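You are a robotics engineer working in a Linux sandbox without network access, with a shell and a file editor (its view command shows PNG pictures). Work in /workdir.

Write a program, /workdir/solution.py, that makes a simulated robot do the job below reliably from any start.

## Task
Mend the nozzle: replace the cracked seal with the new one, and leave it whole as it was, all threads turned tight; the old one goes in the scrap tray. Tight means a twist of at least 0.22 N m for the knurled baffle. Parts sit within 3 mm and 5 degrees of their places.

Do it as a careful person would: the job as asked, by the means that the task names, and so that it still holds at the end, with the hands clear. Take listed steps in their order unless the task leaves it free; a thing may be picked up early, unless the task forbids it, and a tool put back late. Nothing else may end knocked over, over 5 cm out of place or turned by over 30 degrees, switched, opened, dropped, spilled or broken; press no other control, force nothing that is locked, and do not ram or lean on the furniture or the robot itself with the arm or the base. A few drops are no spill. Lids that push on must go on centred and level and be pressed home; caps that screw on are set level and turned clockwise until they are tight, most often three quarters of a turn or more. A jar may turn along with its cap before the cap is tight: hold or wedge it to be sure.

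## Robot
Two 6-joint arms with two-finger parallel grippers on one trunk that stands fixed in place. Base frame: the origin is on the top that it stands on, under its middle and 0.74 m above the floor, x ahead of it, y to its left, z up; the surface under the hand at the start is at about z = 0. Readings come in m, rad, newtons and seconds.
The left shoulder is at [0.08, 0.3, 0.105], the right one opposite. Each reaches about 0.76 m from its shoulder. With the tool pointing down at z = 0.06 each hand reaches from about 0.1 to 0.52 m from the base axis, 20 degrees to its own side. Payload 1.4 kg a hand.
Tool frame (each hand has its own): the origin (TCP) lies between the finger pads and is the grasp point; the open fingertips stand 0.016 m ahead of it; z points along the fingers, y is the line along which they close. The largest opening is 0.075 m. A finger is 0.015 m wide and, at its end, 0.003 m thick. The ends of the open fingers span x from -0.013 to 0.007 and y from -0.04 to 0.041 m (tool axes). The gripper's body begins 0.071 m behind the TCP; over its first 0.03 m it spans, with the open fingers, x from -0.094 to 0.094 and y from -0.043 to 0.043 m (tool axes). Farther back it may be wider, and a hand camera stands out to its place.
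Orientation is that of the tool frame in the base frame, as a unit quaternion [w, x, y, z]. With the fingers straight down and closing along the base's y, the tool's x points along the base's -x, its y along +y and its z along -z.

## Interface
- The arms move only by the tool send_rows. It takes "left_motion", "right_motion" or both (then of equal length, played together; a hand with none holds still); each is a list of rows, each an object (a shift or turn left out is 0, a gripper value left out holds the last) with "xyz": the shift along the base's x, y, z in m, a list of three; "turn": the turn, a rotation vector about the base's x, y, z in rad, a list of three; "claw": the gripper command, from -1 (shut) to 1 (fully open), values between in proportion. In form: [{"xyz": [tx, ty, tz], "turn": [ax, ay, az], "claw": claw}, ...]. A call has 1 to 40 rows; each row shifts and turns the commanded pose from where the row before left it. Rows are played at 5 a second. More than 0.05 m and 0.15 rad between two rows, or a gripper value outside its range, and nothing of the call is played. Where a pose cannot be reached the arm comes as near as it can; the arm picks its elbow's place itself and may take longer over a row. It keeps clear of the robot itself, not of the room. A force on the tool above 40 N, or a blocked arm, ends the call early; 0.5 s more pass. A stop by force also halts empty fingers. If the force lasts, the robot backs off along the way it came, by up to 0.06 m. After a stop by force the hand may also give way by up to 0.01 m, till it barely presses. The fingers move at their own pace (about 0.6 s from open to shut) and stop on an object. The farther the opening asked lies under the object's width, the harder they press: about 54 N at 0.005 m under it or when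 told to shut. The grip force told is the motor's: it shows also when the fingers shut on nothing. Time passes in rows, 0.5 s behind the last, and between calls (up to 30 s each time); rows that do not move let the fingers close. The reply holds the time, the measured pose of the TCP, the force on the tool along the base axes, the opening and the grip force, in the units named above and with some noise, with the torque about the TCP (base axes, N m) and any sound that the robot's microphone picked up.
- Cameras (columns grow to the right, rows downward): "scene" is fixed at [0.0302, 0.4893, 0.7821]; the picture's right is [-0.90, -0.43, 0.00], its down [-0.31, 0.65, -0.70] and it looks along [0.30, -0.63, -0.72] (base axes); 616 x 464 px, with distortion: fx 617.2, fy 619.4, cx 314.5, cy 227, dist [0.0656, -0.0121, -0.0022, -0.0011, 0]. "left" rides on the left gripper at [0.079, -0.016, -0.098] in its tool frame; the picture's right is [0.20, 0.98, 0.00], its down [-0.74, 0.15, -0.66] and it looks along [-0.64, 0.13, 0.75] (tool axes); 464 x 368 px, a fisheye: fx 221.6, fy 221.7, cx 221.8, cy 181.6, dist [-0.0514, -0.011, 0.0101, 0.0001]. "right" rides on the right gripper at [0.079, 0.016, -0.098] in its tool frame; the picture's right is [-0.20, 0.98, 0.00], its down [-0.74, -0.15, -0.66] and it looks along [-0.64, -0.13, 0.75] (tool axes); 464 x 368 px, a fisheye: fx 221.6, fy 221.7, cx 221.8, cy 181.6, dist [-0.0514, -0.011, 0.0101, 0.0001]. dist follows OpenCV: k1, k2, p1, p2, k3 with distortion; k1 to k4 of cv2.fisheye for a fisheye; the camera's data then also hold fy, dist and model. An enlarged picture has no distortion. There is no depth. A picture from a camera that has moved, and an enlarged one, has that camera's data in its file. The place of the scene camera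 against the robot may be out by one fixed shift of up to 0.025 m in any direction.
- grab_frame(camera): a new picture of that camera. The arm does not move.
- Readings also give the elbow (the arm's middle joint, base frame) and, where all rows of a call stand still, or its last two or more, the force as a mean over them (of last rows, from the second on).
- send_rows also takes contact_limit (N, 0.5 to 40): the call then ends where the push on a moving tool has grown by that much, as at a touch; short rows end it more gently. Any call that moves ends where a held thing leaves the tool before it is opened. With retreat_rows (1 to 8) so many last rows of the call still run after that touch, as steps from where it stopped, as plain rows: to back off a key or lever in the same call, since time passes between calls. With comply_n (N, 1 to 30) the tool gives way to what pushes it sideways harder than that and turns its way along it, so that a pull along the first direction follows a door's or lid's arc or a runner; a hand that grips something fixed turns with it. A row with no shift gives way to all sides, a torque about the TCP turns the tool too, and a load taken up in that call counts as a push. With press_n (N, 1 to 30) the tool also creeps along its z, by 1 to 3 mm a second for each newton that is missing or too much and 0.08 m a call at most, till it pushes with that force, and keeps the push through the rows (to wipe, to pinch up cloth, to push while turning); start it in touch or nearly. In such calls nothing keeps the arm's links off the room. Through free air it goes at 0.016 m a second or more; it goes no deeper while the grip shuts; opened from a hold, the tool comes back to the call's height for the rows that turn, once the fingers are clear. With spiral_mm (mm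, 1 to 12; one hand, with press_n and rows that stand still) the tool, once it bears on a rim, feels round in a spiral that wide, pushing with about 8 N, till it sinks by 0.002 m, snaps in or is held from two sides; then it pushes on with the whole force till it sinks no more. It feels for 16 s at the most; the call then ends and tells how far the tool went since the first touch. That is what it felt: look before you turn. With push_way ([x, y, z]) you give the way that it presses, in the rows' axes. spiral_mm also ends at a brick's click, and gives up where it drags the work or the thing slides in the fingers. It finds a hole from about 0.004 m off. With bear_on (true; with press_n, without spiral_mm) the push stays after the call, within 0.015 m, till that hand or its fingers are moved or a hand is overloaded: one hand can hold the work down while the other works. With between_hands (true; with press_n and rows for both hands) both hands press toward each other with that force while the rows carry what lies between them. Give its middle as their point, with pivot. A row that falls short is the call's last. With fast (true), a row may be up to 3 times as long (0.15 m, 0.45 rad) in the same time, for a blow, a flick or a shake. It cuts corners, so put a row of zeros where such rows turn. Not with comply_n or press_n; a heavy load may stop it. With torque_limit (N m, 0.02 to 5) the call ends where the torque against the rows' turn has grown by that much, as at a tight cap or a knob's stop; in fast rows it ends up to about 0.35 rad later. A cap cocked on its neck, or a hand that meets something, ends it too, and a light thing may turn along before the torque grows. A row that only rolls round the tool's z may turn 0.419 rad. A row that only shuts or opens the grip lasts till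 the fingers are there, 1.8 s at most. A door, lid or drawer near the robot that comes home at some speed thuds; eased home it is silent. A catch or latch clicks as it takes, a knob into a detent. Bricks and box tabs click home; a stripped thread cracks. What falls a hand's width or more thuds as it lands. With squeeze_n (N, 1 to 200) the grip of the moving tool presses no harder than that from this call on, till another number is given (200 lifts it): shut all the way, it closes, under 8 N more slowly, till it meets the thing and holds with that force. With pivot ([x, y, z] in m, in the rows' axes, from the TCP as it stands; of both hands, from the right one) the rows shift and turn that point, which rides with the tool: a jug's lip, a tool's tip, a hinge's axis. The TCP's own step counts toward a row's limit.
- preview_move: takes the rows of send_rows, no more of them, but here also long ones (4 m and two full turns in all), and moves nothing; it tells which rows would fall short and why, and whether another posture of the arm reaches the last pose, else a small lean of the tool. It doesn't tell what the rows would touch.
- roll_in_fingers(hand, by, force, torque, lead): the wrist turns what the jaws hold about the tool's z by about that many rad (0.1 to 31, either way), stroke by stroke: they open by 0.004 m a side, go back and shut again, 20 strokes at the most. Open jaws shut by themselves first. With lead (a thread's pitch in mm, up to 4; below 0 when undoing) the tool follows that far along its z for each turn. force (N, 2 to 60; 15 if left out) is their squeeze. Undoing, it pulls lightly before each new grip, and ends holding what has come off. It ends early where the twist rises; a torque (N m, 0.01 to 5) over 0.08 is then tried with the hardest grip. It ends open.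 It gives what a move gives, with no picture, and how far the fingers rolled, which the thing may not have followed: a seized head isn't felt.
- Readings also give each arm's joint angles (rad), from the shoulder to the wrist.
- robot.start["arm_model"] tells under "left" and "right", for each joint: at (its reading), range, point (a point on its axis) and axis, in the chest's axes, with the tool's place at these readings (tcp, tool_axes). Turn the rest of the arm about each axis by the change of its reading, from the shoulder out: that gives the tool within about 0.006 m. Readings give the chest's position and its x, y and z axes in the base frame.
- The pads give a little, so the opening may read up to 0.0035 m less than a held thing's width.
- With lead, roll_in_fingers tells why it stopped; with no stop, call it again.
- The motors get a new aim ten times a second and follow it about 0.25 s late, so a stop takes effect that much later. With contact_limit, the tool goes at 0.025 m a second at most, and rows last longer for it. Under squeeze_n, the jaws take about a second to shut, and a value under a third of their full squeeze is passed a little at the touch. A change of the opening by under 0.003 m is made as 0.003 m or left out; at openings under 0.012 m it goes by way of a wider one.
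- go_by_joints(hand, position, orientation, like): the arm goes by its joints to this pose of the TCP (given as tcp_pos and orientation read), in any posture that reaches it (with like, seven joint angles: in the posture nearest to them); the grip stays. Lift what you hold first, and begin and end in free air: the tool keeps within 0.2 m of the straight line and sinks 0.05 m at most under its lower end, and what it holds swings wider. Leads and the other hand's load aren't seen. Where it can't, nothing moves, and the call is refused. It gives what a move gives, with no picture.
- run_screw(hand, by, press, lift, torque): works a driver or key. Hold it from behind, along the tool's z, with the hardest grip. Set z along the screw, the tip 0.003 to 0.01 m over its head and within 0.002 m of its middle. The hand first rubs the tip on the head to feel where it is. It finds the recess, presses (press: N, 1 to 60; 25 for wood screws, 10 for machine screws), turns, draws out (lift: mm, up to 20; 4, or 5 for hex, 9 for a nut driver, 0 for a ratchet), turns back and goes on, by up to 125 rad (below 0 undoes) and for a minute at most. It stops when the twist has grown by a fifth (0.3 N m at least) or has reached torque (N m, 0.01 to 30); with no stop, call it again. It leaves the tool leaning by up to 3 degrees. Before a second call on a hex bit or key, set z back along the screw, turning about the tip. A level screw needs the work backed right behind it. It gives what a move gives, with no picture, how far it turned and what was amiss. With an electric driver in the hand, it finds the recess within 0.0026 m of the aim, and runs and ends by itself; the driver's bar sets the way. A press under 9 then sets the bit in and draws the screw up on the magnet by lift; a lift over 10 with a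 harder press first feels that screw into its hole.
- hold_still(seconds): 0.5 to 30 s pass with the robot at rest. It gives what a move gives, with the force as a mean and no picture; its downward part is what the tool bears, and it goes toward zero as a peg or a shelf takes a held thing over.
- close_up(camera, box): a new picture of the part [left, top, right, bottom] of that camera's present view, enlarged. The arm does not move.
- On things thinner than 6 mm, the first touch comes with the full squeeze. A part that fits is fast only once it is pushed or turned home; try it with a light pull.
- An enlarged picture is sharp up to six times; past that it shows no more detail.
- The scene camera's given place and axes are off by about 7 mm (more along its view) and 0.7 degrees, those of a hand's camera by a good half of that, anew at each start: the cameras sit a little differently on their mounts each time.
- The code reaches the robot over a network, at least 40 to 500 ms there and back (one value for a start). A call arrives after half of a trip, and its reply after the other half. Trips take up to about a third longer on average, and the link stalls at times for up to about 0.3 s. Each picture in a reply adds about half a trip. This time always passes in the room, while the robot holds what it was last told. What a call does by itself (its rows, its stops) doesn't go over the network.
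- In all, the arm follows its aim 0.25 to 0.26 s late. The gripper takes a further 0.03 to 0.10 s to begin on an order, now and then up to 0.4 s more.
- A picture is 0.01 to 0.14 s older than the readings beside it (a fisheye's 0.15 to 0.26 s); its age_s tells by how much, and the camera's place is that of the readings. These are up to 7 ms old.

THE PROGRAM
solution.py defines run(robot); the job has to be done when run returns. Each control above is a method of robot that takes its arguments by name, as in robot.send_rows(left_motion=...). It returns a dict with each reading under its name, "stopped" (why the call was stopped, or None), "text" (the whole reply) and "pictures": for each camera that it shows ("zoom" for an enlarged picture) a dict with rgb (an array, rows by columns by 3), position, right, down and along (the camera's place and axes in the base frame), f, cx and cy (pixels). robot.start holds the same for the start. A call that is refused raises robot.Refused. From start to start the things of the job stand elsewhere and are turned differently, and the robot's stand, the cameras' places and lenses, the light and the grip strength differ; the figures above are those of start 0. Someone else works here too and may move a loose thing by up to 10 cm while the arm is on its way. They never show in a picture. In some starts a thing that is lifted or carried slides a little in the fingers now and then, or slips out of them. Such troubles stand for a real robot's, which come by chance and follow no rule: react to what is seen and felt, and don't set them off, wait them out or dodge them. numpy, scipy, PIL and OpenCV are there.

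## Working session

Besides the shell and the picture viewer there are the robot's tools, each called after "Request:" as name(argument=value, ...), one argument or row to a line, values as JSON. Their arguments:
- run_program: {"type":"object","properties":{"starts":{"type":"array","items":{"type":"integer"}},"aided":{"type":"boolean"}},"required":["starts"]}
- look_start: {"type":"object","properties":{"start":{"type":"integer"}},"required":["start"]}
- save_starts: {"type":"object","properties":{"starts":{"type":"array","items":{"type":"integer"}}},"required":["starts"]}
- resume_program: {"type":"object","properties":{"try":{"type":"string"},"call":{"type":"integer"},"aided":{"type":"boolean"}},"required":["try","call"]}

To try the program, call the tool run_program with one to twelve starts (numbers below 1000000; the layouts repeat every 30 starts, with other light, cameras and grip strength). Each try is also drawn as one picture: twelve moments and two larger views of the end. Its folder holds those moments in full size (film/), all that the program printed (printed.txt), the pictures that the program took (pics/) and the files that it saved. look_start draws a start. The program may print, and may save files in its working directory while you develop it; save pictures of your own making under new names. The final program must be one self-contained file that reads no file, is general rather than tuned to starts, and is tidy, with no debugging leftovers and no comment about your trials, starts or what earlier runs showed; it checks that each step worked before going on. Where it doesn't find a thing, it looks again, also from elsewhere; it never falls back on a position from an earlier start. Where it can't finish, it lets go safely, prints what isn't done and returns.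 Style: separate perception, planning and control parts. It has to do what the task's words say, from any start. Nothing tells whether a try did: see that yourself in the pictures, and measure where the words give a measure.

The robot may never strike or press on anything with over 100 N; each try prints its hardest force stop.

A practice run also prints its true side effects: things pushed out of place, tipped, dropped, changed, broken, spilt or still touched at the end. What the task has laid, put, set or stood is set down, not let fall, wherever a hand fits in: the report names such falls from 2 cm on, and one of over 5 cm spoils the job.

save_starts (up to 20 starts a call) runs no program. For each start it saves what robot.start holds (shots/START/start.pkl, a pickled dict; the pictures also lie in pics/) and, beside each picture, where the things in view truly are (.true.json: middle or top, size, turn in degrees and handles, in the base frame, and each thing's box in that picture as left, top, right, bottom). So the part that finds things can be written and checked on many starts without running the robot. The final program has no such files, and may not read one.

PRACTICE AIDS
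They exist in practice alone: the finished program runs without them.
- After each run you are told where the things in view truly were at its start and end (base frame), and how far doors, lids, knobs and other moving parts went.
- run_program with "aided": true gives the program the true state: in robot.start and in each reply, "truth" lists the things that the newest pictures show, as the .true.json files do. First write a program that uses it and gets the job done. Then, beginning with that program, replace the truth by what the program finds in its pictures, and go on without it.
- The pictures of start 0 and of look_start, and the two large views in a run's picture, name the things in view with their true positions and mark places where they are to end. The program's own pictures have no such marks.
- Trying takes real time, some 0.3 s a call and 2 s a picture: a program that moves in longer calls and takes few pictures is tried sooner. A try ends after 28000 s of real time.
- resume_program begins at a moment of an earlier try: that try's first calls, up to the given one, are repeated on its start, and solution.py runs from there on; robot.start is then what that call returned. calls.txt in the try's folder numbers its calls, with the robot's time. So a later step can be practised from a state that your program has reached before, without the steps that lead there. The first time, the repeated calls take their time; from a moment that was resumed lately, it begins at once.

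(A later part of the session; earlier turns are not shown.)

```bash
cd /workdir && cat src/d_search.py src/e_things.py src/f_reach.py
```

```text
# ======================================================================================
# Perception, part 3: where on the table something might be
# ======================================================================================

CELL = 0.003
TABLE = np.mgrid[-0.12:0.72:CELL, -0.72:0.45:CELL, 0:1][..., 0].transpose(1, 2, 0)


def balanced(view):
    """Hue, saturation and value, with the picture's greys made neutral."""
    colours = view.smooth[::3, ::3].reshape(-1, 3)
    greys = colours[(colours.min(1) > 15) & (colours.min(1) > 0.6 * colours.max(1))]
    grey = np.median(greys, 0) if len(greys) else np.full(3, view.level, np.float32)
    return np.moveaxis(cv2.cvtColor(view.smooth / grey, cv2.COLOR_RGB2HSV), -1, 0)


def tinted(hue, width, saturation):
    def likeness(view):
        h, s, v = balanced(view)
        return np.exp(-(((h - hue + 180) % 360 - 180) / width) ** 2) * np.clip(4 * s / saturation - 2, 0, 1) * (v > 0.15)
    return likeness


def black(view):
    _, s, v = balanced(view)
    return np.clip((0.65 - v) / 0.2, 0, 1) * (s < 0.35)


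def rough(view):
    """High where there are edges, low on the bare table."""
    grey = np.log(cv2.GaussianBlur(view.smooth.max(-1), (0, 0), 0.8) + view.level / 4)
    slope = np.hypot(cv2.Sobel(grey, -1, 1, 0), cv2.Sobel(grey, -1, 0, 1)) / 8
    return np.clip((slope - 0.015) / 0.03, 0, 1)


def from_above(view, picture, height):
    """A picture's values on the TABLE grid lifted to this height, and where they are known."""
    points = apply(inv(view.pose), TABLE + Z * height)
    uv = view.pixels(points).astype(np.float32)
    seen = view.shows(uv) & (points[..., 2] > 0.55 * np.linalg.norm(points, axis=-1))
    return cv2.remap(picture.astype(np.float32), uv[..., 0], uv[..., 1], cv2.INTER_LINEAR) * seen, seen


def disc_mean(values, inner, outer):
    reach = int(outer / CELL) + 1
    distance = np.hypot(*np.mgrid[-reach:reach + 1, -reach:reach + 1]) * CELL
    kernel = ((distance >= inner) & (distance <= outer)).astype(np.float32)
    return cv2.filter2D(values, -1, kernel / kernel.sum())


def likely_places(view, thing, weight, count=3):
    """Middles of patches that have the size and looks of a thing, the likeliest first."""
    radius = thing.radius
    values, _ = from_above(view, thing.likeness(view), thing.level)
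    merit = disc_mean(values, 0, radius) - disc_mean(values, radius + 0.008, radius + 0.025)
    merit = np.where(merit > 0.12, merit, 0) * weight
    places = []
    while len(places) < count and merit.max() > 0:
        places.append(TABLE[np.unravel_index(merit.argmax(), merit.shape)])
        merit[np.linalg.norm(TABLE - places[-1], axis=-1) < 1.5 * radius] = 0
    return places


def paper(view):
    return np.clip((balanced(view)[2] - 1.1) / 0.2, 0, 1)


def find_board(views, width, lean, near):
    """The middle of the foot of a white board that leans away from the robot not far from this point
    (x points away), and how plainly its foot and sides show. A grid of places is tried, then a finer one."""
    foot, side = np.linspace(-0.45, 0.45, 14) * width, np.linspace(0.03, 0.22, 6)
    rim = np.array([(0, y, 0, 0, 0, 1) for y in foot] + [(0, s * width / 2, z, 0, -s, 0) for s in (-1, 1) for z in side])
    pictures = [paper(view) for view in views]
    best, span, swing = upright(near), 0.36, 75 * DEG
    for step in (0.015, 0.003):
        cells = best[:3, 3] + np.mgrid[-span:span:step, -span:span:step, 0:1].reshape(3, -1).T * [1, 1, 0]
        found = []
        for yaw in heading(best[:3, 0]) + np.arange(-swing, swing, step / 0.2):
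            merit, board = 0, pose(rot(Z * yaw) @ rot(Y * lean))
            pairs = np.stack([apply(board, rim[:, :3] + way * step * rim[:, 3:]) for way in (1, -1)], 1)
            for view, picture in zip(views, pictures):
                uv = view.pixels(apply(inv(view.pose), cells[:, None, None] + pairs))
                seen = view.shows(uv).all(-1)
                u, v = np.moveaxis((uv * seen[..., None, None]).round().astype(int), -1, 0)
                merit = merit + picture[v, u].sum(1) @ [1, -1]
            found.append((merit.max(), upright(cells[merit.argmax()], yaw)))
        strength, best = max(found, key=lambda entry: entry[0])
        span, swing = 1.5 * step, 1.5 * step / 0.2
    return best, strength / len(rim)


# ======================================================================================
# Perception, part 4: the things of the job
# ======================================================================================

class Thing:
    """Something that is looked for: at first by a patch of its looks, with this radius and at this
    level over the table, then by its outline, which repeats after a turn by period."""

    def __init__(self, name, shape, likeness, radius, height, level, period=0.0):
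        self.name, self.shape, self.likeness = name, shape, likeness
        self.radius, self.height, self.level, self.period = radius, height, level, period


class Part(Thing):
    """One round part of the stack. Its frame has its origin in the middle of its foot. seat is the
    foot's height in the nozzle, grip the height of the TCP over the foot, squeeze the grip's force
    and thread the last bit of the way to its seat, which it goes by being screwed."""

    def __init__(self, name, likeness, seat, grip, squeeze, profile, thread=0.0):
        radius, height = np.array([c[:2] for c in profile]).max(0) * MM
        super().__init__(name, Shape([Lathe(profile)]), likeness, radius, height, 0.75 * height)
        self.seat, self.grip, self.squeeze, self.profile, self.thread = seat, grip, squeeze, profile, thread
        self.opening = min(2 * radius + 0.018, FULL_OPENING)


def seal_profile(cue):
    return [(15.65, 1, cue), (22.5, 0, cue), (22.5, 10, cue), (21.5, 11, cue), (15.65, 11, ANY)]


FULL_OPENING = 0.075
STEM_TOP, STUD_TOP, PITCH = 0.104, 0.118, 1.25 * MM
TRAY_SIZE, TRAY_FLOOR, TRAY_TAPER = np.array([0.13, 0.10, 0.03]), 0.004, 0.0035
LEAFLET_WIDTH, LEAFLET_LENGTH, LEAFLET_LEAN = 0.42, 0.3, 26 * DEG

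OLD_SEAL = Part("cracked seal", tinted(29, 6, 0.4), 0.036, 0.018, 12, seal_profile(ANY))
NEW_SEAL = Part("new seal", tinted(140, 20, 0.55), 0.036, 0.018, 12, seal_profile(GREEN))
FLOW_RING = Part("flow ring", black, 0.047, 0.018, 20, [
    (15.7, 1, DARK), (26, 0, DARK), (26, 12, DARK), (23, 15, DARK), (15.7, 15, DARK)])
SLEEVE = Part("pattern sleeve", tinted(17, 8, 0.7), 0.062, 0.026, 20, [
    (15.7, 0.8, ANY), (22, 0, ANY), (22, 9.8, None), (24.8, 9.8, ORANGE), (28.7, 13.8, ORANGE),
    (28.7, 29.9, ORANGE), (26.7, 32, ORANGE), (15.7, 32, ANY)])
TOOTHED_RING = Part("toothed ring", rough, 0.094, 0.018, 20, [
    (15.7, 1, ANY), (24, 0, ANY), (24, 8, None), (19.2, 8, None), (19.2, 12, ANY), (15.7, 12, ANY)])
BAFFLE = Part("knurled baffle", tinted(39, 7, 0.65), 0.106, 0.018, 30, [
    (0, 0, None), (18.5, 0.3, GOLD), (18.5, 13.8, ANY), (16.5, 16, ANY), (0, 16, None)], thread=0.005)
WORN_STACK = [OLD_SEAL, FLOW_RING, SLEEVE, TOOTHED_RING, BAFFLE]
MENDED_STACK = [NEW_SEAL, FLOW_RING, SLEEVE, TOOTHED_RING, BAFFLE]

BODY = [(0, 4, None), (27.4, 4, None), (27.4, 12.5, None), (24, 12.5, None), (24, 36, None), (0, 36, None)]
STEM = [(0, 36, None), (15, 36, ANY), (15, 102, ANY), (13, 104, ANY), (3.9, 104, None), (3.9, 118, None),
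        (0, 118, None)]


def nozzle_shape(stack):
    """The bolted plate, red bail, body and stem with these parts on it; x runs along the black grip."""
    edges = []
    for s in (-1, 1):
        edges += [edge((-0.068, s * 0.048, 0.002), (0.068, s * 0.048, 0.002), s * Y, DARK, 36, 0.002),
                  edge((s * 0.068, -0.048, 0.002), (s * 0.068, 0.048, 0.002), s * X, DARK, 26, 0.002),
                  edge((-0.06, -0.025, 0.0162), (-0.06, 0.025, 0.0162), s * X, RED, 14, 0.0047)]
        edges += [edge((-0.05, s * 0.033, 0.0176), (-0.01, s * 0.033, 0.023), q * Y, RED, 12, 0.0047)
                  for q in (-1, 1)]
    lathes = [Lathe(part.profile, part.seat) for part in stack] + [Lathe(BODY), Lathe(STEM)]
    return Shape(lathes, edges, [((0.02, -0.012, 0.008), (0.113, 0.012, 0.033))])


def tray_shape():
    """The outer edges of the tray's rim and of its narrower foot."""
    edges = []
    for s, (z, inset) in itertools.product((-1, 1), ((0.0, TRAY_TAPER), (TRAY_SIZE[2], 0.0))):
        x, y = TRAY_SIZE[:2] / 2 - inset
        edges += [edge((0.012 - x, s * y, z), (x - 0.012, s * y, z), s * Y, RED, 24),
                  edge((s * x, 0.012 - y, z), (s * x, y - 0.012, z), s * X, RED, 18)]
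    x, y = TRAY_SIZE[:2] / 2 - TRAY_TAPER - 0.5 * MM
    return Shape(edges=edges, boxes=[((-x, -y, 0.0), (x, y, TRAY_SIZE[2] - MM))])


NOZZLE = Thing("nozzle", nozzle_shape(WORN_STACK), SLEEVE.likeness, SLEEVE.radius, 0.122, 0.083, 2 * np.pi)
TRAY = Thing("scrap tray", tray_shape(), tinted(-2, 10, 0.65), 0.07, TRAY_SIZE[2], 0.015, np.pi)

# A finger's outline: (x, distance from its pad, z) in the tool frame.
FINGER = np.array([(-40, 1.45, -23.4), (-6.3, -0.14, 14.6), (6.5, 0.06, 16), (6.5, 2.9, 16),
                   (6.8, 7.6, -11.6), (7, 15, -30)]) * MM
FINGER_ROOT = np.array([(7, 36, -57), (-5, 0, -58), (-50, 0, -45)]) * MM


def beside(points, opening, side):
    return (points + Y * opening / 2) * [1, side, 1]


def fingers_shape(opening):
    edges = []
    for s in (-1, 1):
        root, heel, tip, nail, knee, back = beside(FINGER, opening, s)
        edges += [edge(root, heel, -s * Y, DARK, 16), edge(heel, tip, -s * Y, DARK, 7)[:-1],
                  edge(tip, nail, X + Z, DARK, 5)[1:-1], edge(nail, knee, s * Y, DARK, 14),
                  edge(knee, back, s * Y, DARK, 10)]
    return Shape(edges=edges)


def corners(place, x, y, low, high):
    return apply(place, list(itertools.product((-x, x), (-y, y), (low, high))))


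# ======================================================================================
# Planning, part 1: the arm's kinematics and reach
# ======================================================================================

TRAVEL_HEIGHT = 0.163
SWING_RADIUS = 0.26
FINGERTIPS = shift(z=0.016)


class Trouble(Exception):
    """A step did not work."""


class Chain:
    """The arm's kinematics, from the model in the first readings."""

    def __init__(self, start, side):
        model = start["arm_model"][side]
        chest = pose(np.array(start["chest axes"]).T, start["chest position"])
        self.used = [i for i, axis in enumerate(model["axis"]) if any(axis)]
        self.home = np.array(model["at"])[self.used]
        self.range = np.array(model["range"])[self.used]
        self.points = apply(chest, np.array(model["point"])[self.used])
        self.axes = unit(np.array(model["axis"])[self.used]) @ chest[:3, :3].T
        self.tool = chest @ pose(nearest_rotation(np.array(model["tool_axes"]).T), model["tcp"])
        self.base = self.points[0]

    def forward(self, q):
        """The tool's pose, and each joint's point and axis."""
        T, points, axes = np.eye(4), [], []
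        for point, axis, angle in zip(self.points, self.axes, q - self.home):
            points.append(apply(T, point))
            axes.append(T[:3, :3] @ axis)
            R = rot(axis * angle)
            T = T @ pose(R, point - R @ point)
        return T @ self.tool, np.array(points), np.array(axes)

    def tool_at(self, q):
        return self.forward(q)[0]

    def inverse(self, goal):
        """Joint angles for a pose (joint ranges aside), or None if the arm is too short."""
        q = self.home.copy()
        swing = wrap(heading(goal[:3, 3] - self.base) - heading(self.tool[:3, 3] - self.base))
        roll = wrap(yaw_of_hand(goal) - yaw_of_hand(self.tool) - swing)
        q[0] += swing * np.sign(self.axes[0, 2])
        q[-1] += roll * np.sign(self.axes[-1, 2])
        for _ in range(40):
            T, points, axes = self.forward(q)
            error = gap_between(T, goal)
            if np.abs(error).max() < 2e-5:
                return q
            J = np.c_[np.cross(axes, T[:3, 3] - points), axes].T
            step = np.linalg.solve(J.T @ J + 1e-5 * np.eye(6), J.T @ error)
            q += step / max(1, np.abs(step).max() / 0.4)
        return None


class Calibration:
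    """What the readings leave out, fitted to pictures: the joints' offsets, the camera's seat on the
    hand and the nozzle's place. The TCP's first reading sets the origin; slack counts as noise."""

    OFFSET, MOUNT, NOZZLE = slice(0, 6), slice(6, 12), slice(12, 16)
    SPREAD = np.r_[np.array([0.4, 0.7, 0.6, 2.5, 1.5, 2]) * DEG, [5 * MM] * 3, [0.35 * DEG] * 3, 0.03, 0.03, 1 * MM, 0.2]
    SLACK = 0.2 * DEG

    def __init__(self, chain, first_q, mount):
        self.chain, self.first_q, self.given_mount, self.first_nozzle = chain, first_q, mount, np.eye(4)
        self.state, self.covariance, self.sightings = np.zeros(16), np.diag(self.SPREAD ** 2), []

    def origin(self, offset):
        return shift(*(self.chain.tool_at(self.first_q) - self.chain.tool_at(self.first_q + offset))[:3, 3])

    def tool(self, read, q, state=None):
        """The true pose of the tool at these readings."""
        offset = (self.state if state is None else state)[self.OFFSET]
        return self.origin(offset) @ self.chain.tool_at(q + offset) @ inv(self.chain.tool_at(q)) @ read

    def joints_for(self, goal):
        """The joint readings at which the tool truly has this pose, or None."""
        offset = self.state[self.OFFSET]
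        q = self.chain.inverse(inv(self.origin(offset)) @ goal)
        return None if q is None else q - offset

    def mount(self, state=None):
        return twist((self.state if state is None else state)[self.MOUNT]) @ self.given_mount

    def nozzle(self, state=None):
        x, y, z, yaw = (self.state if state is None else state)[self.NOZZLE]
        return shift(x, y, z) @ self.first_nozzle @ pose(rot(Z * yaw))

    def fingers_seen(self, state, slack):
        return inv(self.mount(state))

    def nozzle_seen(self, read, q):
        """Where the nozzle lies in the camera's frame at these readings, by state and slack."""
        def predict(state, slack):
            loose = self.chain.tool_at(q + slack) @ inv(self.chain.tool_at(q))
            return inv(self.tool(loose @ read, q + slack, state) @ self.mount(state)) @ self.nozzle(state)
        return predict

    def linearise(self, predict, about):
        """How a predicted pose changes with the state, and its covariance from slack."""
        J = jacobian(lambda d: untwist(inv(about) @ predict(self.state + d[6:], d[:6])), 22)
        return J[:, 6:], J[:, :6] @ J[:, :6].T * self.SLACK ** 2

    def expect(self, predict):
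        """A predicted pose and its covariance."""
        T = predict(self.state, 0)
        J, slack = self.linearise(predict, T)
        return T, J @ self.covariance @ J.T + slack + np.diag([MM] * 3 + [0.2 * DEG] * 3) ** 2

    def learn(self, predict, fit):
        self.sightings.append((predict, fit))
        for _ in range(3):
            A, b = np.diag(self.SPREAD ** -2), -self.state / self.SPREAD ** 2
            for function, seen in self.sightings:
                J, slack = self.linearise(function, seen.in_camera)
                weight = seen.information @ np.linalg.inv(np.eye(6) + slack @ seen.information)
                A += J.T @ weight @ J
                b -= J.T @ weight @ untwist(inv(seen.in_camera) @ function(self.state, 0))
            self.covariance = np.linalg.inv(A)
            self.state = self.state + self.covariance @ b


class Reach:
    """Which true poses the hand can take, and its way between them."""

    def __init__(self, calibration):
        self.calibration, self.chain, self.base = calibration, calibration.chain, calibration.chain.base

    def bearing(self, T):
        return heading(T[:3, 3] - self.base)

    def distance(self, T):
        return apart(T[:3, 3], self.base)

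    def allows(self, goal):
        q = self.calibration.joints_for(goal)
        return q is not None and np.all((q > self.chain.range[:, 0] + 0.02) & (q < self.chain.range[:, 1] - 0.02))

    def leaned(self, goal):
        """This pose, leaned outward about the fingertips as far as it takes to get there."""
        tips = goal @ FINGERTIPS
        across = rot(Z * self.bearing(goal)) @ -Y
        for lean in np.r_[0:12:1.5, 12:60:3] * DEG:
            leaned = pose(rot(across * lean) @ tips[:3, :3], tips[:3, 3]) @ inv(FINGERTIPS)
            if self.allows(leaned):
                return leaned
        raise Trouble("a place is out of the arm's reach")

    def raised(self, T):
        return self.leaned(shift(z=max(TRAVEL_HEIGHT - T[2, 3], 0)) @ T)

    def drawn_in(self, T):
        if self.distance(T) < SWING_RADIUS:
            return T
        return self.leaned(hand_at(polar(self.base, SWING_RADIUS, self.bearing(T), T[2, 3]), yaw_of_hand(T)))

    def route(self, start, goal):
        """Poses that lead up, across above all that stands on the table, and down to the goal."""
        up, over = self.raised(start), self.raised(goal)
        far = abs(self.bearing(start) - self.bearing(goal)) > 0.35
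        keys = [up, self.drawn_in(up), self.drawn_in(over), over] if far else [up, over]
        joints, path = [self.calibration.joints_for(key) for key in keys], [up]
        for first, last in zip(joints, joints[1:]):
            for q in np.linspace(first, last, int(np.ceil(np.abs(last - first).max() / 0.09)) + 1)[1:]:
                path.append(self.calibration.tool(self.chain.tool_at(q), q))
        return path + [goal]
```

```bash
cd /workdir && cat src/g_plan.py src/h_arm.py
```

```text
# ======================================================================================
# Planning, part 2: what stands where, and where the hand and the parts can go
# ======================================================================================

ROOM = 0.012
LEANS = np.arange(0, 41, 5) * DEG
TURNS = np.arange(-180, 180, 15) * DEG
WIDEST_ROLL = 106 * DEG


def signed_gap(beyond):
    return np.linalg.norm(np.maximum(beyond, 0), axis=-1) + np.minimum(beyond.max(-1), 0)


def box_gap(points, place, low, high):
    local = apply(inv(place), points)
    return signed_gap(np.maximum(np.array(low) - local, local - high))


def post_gap(points, place, radius, top):
    local = apply(inv(place), points)
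    return signed_gap(np.stack([np.hypot(local[..., 0], local[..., 1]) - radius, local[..., 2] - top], -1))


def tray_gap(points, place):
    """Distance to the tray's walls."""
    local = apply(inv(place), points)
    from_wall = abs(signed_gap(abs(local[..., :2]) - TRAY_SIZE[:2] / 2 + TRAY_TAPER)) - TRAY_TAPER
    return signed_gap(np.stack([from_wall, local[..., 2] - TRAY_SIZE[2]], -1))


def hand_points(opening):
    """Points on the outside of the fingers, the gripper's body and its camera, in the tool frame."""
    finger = np.array([(7, 36, -57), (7, 8, -12), (7, 3, 16), (-6, 3, 16), (-40, 10, -23), (-95, 25, -50),
                       (-95, 0, -50), (-40, 0, -23), (-6, 0, 16), (7, 0, 16)]) * MM
    body = np.array([(0, 45, -71), (-94, 45, -71), (-94, -45, -71), (0, -45, -71), (0, 16, -100), (79, 16, -98)]) * MM
    lines = [beside(finger, opening, -1), beside(finger, opening, 1), body]
    points = [np.linspace(a, b, int(np.linalg.norm(b - a) / 0.012) + 2) for line in lines for a, b in zip(line, line[1:])]
    return np.vstack(points + [corners(shift(*body[-1]), 0.016, 0.016, -0.016, 0.016)])


class Bench:
    """What is known of the table: the nozzle and the parts on its stem, the places of the loose things,
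    and spots where something unseen was in the way."""

    def __init__(self, shoulders):
        self.shoulders = [shift(*point[:2]) for point in shoulders]
        self.nozzle, self.leaflet = None, None
        self.stack = list(WORN_STACK)
        self.places = {}
        self.barred = []

    def board(self):
        return self.leaflet @ pose(rot(Y * LEAFLET_LEAN))

    def gap_to_robot(self, points):
        right, left = self.shoulders
        gaps = [box_gap(points, place, (-0.04, -0.105, -1), (0.04, 0.105, 0.01)) for place in (right, left)]
        return np.min(gaps + [post_gap(points, place, 0.055, 1) for place in (right, left, np.eye(4))], 0)

    def gap_to_leaflet(self, points):
        if self.leaflet is None:
            return np.full(points.shape[:-1], np.inf)
        half = LEAFLET_WIDTH / 2 + 0.015
        return box_gap(points, self.board(), (-0.003, -half, 0), (0.2, half, LEAFLET_LENGTH))

    def gap_to_nozzle(self, points):
        boxes = [((-0.07, -0.05, -1), (0.07, 0.05, 0.008)), ((-0.065, -0.038, -1), (0, 0.038, 0.028)),
                 ((0, -0.012, -1), (0.113, 0.012, 0.033))]
        gaps = [box_gap(points, self.nozzle, low, high) for low, high in boxes]
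        return np.min(gaps + [post_gap(points, self.nozzle, SLEEVE.radius, BAFFLE.seat + BAFFLE.height)], 0)

    def gap(self, points, but=None):
        """The distance from each point to the nearest thing, the table aside."""
        gaps = [self.gap_to_robot(points), self.gap_to_leaflet(points), self.gap_to_nozzle(points)]
        for thing, place in self.places.items():
            if thing is not but:
                gaps.append(tray_gap(points, place) if thing is TRAY else
                            post_gap(points, place, thing.radius, thing.height))
        return np.min(gaps, 0)

    def in_tray(self, part):
        if part not in self.places:
            return False
        middle = (inv(self.places[TRAY]) @ self.places[part] @ shift(z=part.height / 2))[:3, 3]
        return np.all(abs(middle[:2]) < TRAY_SIZE[:2] / 2 - 0.02) and middle[2] < TRAY_FLOOR + part.height + 0.003

    def depth_on_table(self, points):
        """How far each point lies inside the ring of things that are known to stand on the table."""
        feet = [corners(place, 0.036, 0.1, 0, 0) for place in self.shoulders] + [corners(self.nozzle, 0.07, 0.05, 0, 0)]
        feet += [corners(place, 0.06, 0.045, 0, 0) if thing is TRAY else place[None, :3, 3]
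                 for thing, place in self.places.items()]
        if self.leaflet is not None:
            feet.append(corners(self.leaflet, 0, LEAFLET_WIDTH / 2 - 0.03, 0, 0))
        sides = ConvexHull(np.vstack(feet)[:, :2]).equations
        return -(points[..., :2] @ sides[:, :2].T + sides[:, 2]).max(-1)


def grasp_on(part, place, turn=0.0, lean=0.0):
    """The tool's pose on a part, turned about the part's axis and leaned about the fingertips."""
    height = part.grip - FINGERTIPS[2, 3] + 0.003 * np.sin(lean)
    return place @ hand_at(Z * height, turn, lean) @ shift(x=0.001 - 0.008 * np.sin(lean)) @ inv(FINGERTIPS)


class Planner:
    """Chooses the hand's poses for looking, taking and setting down. may_go tells whether the robot
    would let the arm go to a pose."""

    def __init__(self, reach, bench, may_go):
        self.reach, self.bench, self.may_go = reach, bench, may_go

    def roll(self, T):
        return abs(wrap(yaw_of_hand(T) - self.reach.bearing(T)))

    def on_axis(self, nozzle, height):
        """A place on the stem's axis that faces away from the shoulder."""
        return nozzle @ upright(Z * height, self.reach.bearing(nozzle) - heading(nozzle[:3, 0]))

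    def cheapest(self, options, part):
        """Of these (cost, tool pose) pairs, the best pose in reach; want of room adds to the cost."""
        hand, roomy = hand_points(part.opening), []
        for cost, T in options:
            if self.roll(T) < WIDEST_ROLL:
                way_down = apply(T, hand) + Z * np.array([0, 0.02, 0.05, 0.09])[:, None, None]
                room = self.bench.gap(way_down, but=part).min()
                if room > -3 * MM:
                    roomy.append((cost + 200 * max(ROOM - room, 0), T))
        in_reach = (T for _, T in sorted(roomy, key=lambda option: option[0]) if self.reach.allows(shift(z=0.015) @ T))
        for T in itertools.islice(in_reach, 60):
            if self.may_go(T):
                return T
        raise Trouble(f"there is no room for the hand with the {part.name}")

    def grasp(self, part):
        """How to take a loose part: upright if that can be, and as the hand held it before."""
        place = self.bench.places[part]
        grasps = [(4 * lean + 0.4 * abs(turn), grasp_on(part, place, turn, lean)) for turn in TURNS for lean in LEANS]
        return self.cheapest([(cost + 0.3 * self.roll(T), T) for cost, T in grasps], part)

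    def parking(self, part, held):
        """The tool's pose that stands the held part on a free spot of the table, near the nozzle."""
        bench, base = self.bench, self.reach.base
        spots = TABLE[::4, ::4].reshape(-1, 3)
        distance = np.linalg.norm((spots - base)[:, :2], axis=1)
        spots = spots[(distance > 0.17) & (distance < 0.38)]
        gap = bench.gap(spots + Z * 0.005) - part.radius
        if TRAY in bench.places:
            gap = np.minimum(gap, box_gap(spots, bench.places[TRAY], -TRAY_SIZE / 2, TRAY_SIZE / 2) - part.radius)
        for spot in bench.barred:
            gap = np.minimum(gap, np.linalg.norm((spots - spot)[:, :2], axis=1) - 0.05 - part.radius)
        depth = bench.depth_on_table(spots) - part.radius
        cost = (3 * np.linalg.norm(spots - bench.nozzle[:3, 3], axis=1)
                + 60 * np.maximum(0.04 - gap, 0) + 60 * np.maximum(0.025 - depth, 0))
        usable = [i for i in np.argsort(cost) if gap[i] > 0.012 and depth[i] > 0]
        along = yaw_of_hand(inv(held))
        options = [(cost[i] + 0.4 * abs(roll), upright(spots[i], heading(spots[i] - base) + roll - along) @ inv(held))
                   for i in usable[:60] for roll in TURNS[6:19:2]]
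        return self.cheapest(options, part)

    def scrapping(self, part, held):
        """The tool's pose that lays the held part in the tray; far out, it is set down edge first."""
        options = []
        for x, turn, lean in itertools.product((-0.02, 0, 0.02), TURNS, LEANS):
            place = self.bench.places[TRAY] @ upright((x, 0, TRAY_FLOOR + part.radius * np.sin(lean)), turn)
            T = place @ inv(held)
            tipped = pose(rot(-lean * T[:3, 1]) @ place[:3, :3], place[:3, 3]) @ inv(held)
            options.append((4 * lean + 10 * abs(x) + 0.3 * self.roll(T), tipped))
        return self.cheapest(options, part)

    def lookout(self, place, height=TRAVEL_HEIGHT):
        """A pose from which the camera sees a place, kept back from the leaflet."""
        bearing, distance = self.reach.bearing(place), self.reach.distance(place)
        hand = hand_points(FULL_OPENING)
        for radius in np.arange(np.clip(distance - 0.02, 0.17, 0.5), 0.15, -0.02):
            T = self.reach.leaned(hand_at(polar(self.reach.base, radius, bearing, height), bearing))
            if self.bench.gap(apply(T, hand)).min() > ROOM and self.may_go(T):
                break
        return T


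# ======================================================================================
# Control, part 1: the arm with its camera
# ======================================================================================

class Arm:
    """Moves and pictures in true (calibrated) poses. While it holds a part, load is that part and
    held its place in the tool frame."""

    STILL = np.zeros(6)

    def __init__(self, robot, side):
        self.robot, self.side = robot, side
        self.chain = Chain(robot.start, side)
        self.load, self.held = None, None
        self.note(robot.start)
        self.fisheye = View(robot.start["pictures"][side])
        self.calibration = Calibration(self.chain, self.q, inv(self.read) @ self.fisheye.pose)
        self.reach = Reach(self.calibration)

    def note(self, reply):
        w, x, y, z = reply[self.side + "_orientation"]
        self.read = pose(Rotation.from_quat([x, y, z, w]).as_matrix(), reply[self.side + "_tcp_pos"])
        self.q = np.array(reply[self.side + "_joint angles"])[self.chain.used]
        self.opening = reply[self.side + "_finger_gap"]
        self.force = np.array(reply[self.side + "_force"])
        self.torque = np.array(reply[self.side + "_torque"])
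        self.refused = "out of reach" in reply["text"]
        self.stopped = bool(reply["stopped"]) or self.refused
        self.reply = reply
        if self.load and not self.grips(self.load):
            part, self.load = self.load, None
            raise Trouble(f"the {part.name} is not between the fingers")

    def grips(self, part):
        return -6 * MM < self.opening - 2 * part.radius < 3 * MM

    @property
    def tool(self):
        return self.calibration.tool(self.read, self.q)

    @property
    def camera(self):
        return self.tool @ self.calibration.mount()

    def motion(self, steps, **more):
        rows = [{"xyz": [float(v) for v in step[:3]], "turn": [float(v) for v in step[3:]], **more} for step in steps]
        return {self.side + "_motion": rows}

    def steps_through(self, path, stride, swing):
        """The shifts and turns, in the readings' terms, that lead through these poses."""
        steps, here, last = [], self.tool, self.read
        for goal in path:
            d = gap_between(here, goal)
            n = int(np.ceil(max(np.linalg.norm(d[:3]) / stride, np.linalg.norm(d[3:]) / swing) - 1e-6))
            for k in range(1, n + 1):
                q = self.calibration.joints_for(blend(here, goal, k / n))
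                if q is None:
                    raise Trouble("a place is out of the arm's reach")
                steps.append(gap_between(last, self.chain.tool_at(q)))
                last = self.chain.tool_at(q)
            here = goal
        return steps

    def may_go(self, goal):
        """Whether the way to a pose keeps clear of the robot's body and its other arm."""
        steps = self.steps_through(self.reach.route(self.tool, goal)[::-3][::-1], 0.3, 1.0)
        return "fall short" not in self.robot.preview_move(**self.motion(steps or [self.STILL]))["text"]

    def follow(self, path, stride=0.03, swing=0.13, fast=False, **limits):
        """Go through these poses in straight lines. Tells whether no limit stopped the arm."""
        steps = self.steps_through(path, stride, swing) + [self.STILL]
        for first in range(0, len(steps), 40):
            self.note(self.robot.send_rows(**self.motion(steps[first:first + 40]), fast=fast, **limits))
            if self.refused or self.stopped and not limits:
                raise Trouble("the arm was stopped on its way")
            if self.stopped:
                return False
        return True

    def travel(self, goal):
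        self.follow(self.reach.route(self.tool, goal), stride=0.04)

    def settle(self, goal, within=1.2 * MM):
        """Go to a pose and work off what friction leaves over."""
        for _ in range(4):
            miss = gap_between(self.tool, goal)
            size = np.linalg.norm(miss[:5] * [1, 1, 0.5, 0.04, 0.04])
            if size < within:
                break
            self.follow([goal if size > 3 * MM else blend(self.tool, goal, 0.7)], stride=0.01)

    def lower(self, goal, force=12):
        """Go down to a pose, or till something bars the way. Tells by how much it fell short."""
        for _ in range(8):
            before = self.tool[2, 3]
            if self.follow([goal], stride=0.005, contact_limit=force) or before - self.tool[2, 3] < 1.5 * MM:
                break
        return self.tool[2, 3] - goal[2, 3]

    def rise(self, height):
        """Go straight up by this much; at the end of its reach, the hand leans."""
        levels = np.linspace(0, height, int(height / 0.015) + 2)[1:]
        self.follow([self.reach.leaned(shift(z=z) @ self.tool) for z in levels], stride=0.008)

    def open(self, width):
        self.load = None
        self.note(self.robot.send_rows(**self.motion([self.STILL], claw=min(2 * width / FULL_OPENING - 1, 1))))

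    def grip(self, part, place, squeeze=None):
        """Shut the fingers on a part that lies at this place."""
        for _ in range(3):
            self.note(self.robot.send_rows(**self.motion([self.STILL] * 3, claw=-1), squeeze_n=squeeze or part.squeeze))
            if self.opening < 2 * part.radius + MM:
                break
        if not self.grips(part):
            raise Trouble(f"the fingers did not get hold of the {part.name}")
        self.load, self.held = part, inv(self.tool) @ place
        self.held[1, 3] = 0

    def look(self, points=None, fingers=False):
        """A picture from the hand: the whole view, or enlarged to these points of the base frame.
        The fingers are blanked out unless they are asked for."""
        if points is None:
            picture = self.robot.grab_frame(camera=self.side)["pictures"][self.side]
        else:
            uv = self.fisheye.pixels(apply(inv(self.camera), points))
            size = np.array([self.fisheye.width, self.fisheye.height])
            middle = np.clip((uv.min(0) + uv.max(0)) / 2, 60, size - 60)
            half = np.clip(np.ptp(uv, axis=0).max() / 2 + 6, 40, 125)
            box = [int(v) for v in (*np.maximum(middle - half, 0), *np.minimum(middle + half, size))]
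            picture = self.robot.close_up(camera=self.side, box=box)["pictures"]["zoom"]
        view = View(picture)
        self.read = view.pose @ inv(self.calibration.given_mount)
        view.pose = self.camera
        for side in () if fingers else (-1, 1):
            view.block(apply(self.tool, beside(np.vstack([FINGER, FINGER_ROOT]), self.opening, side)))
        return view
```

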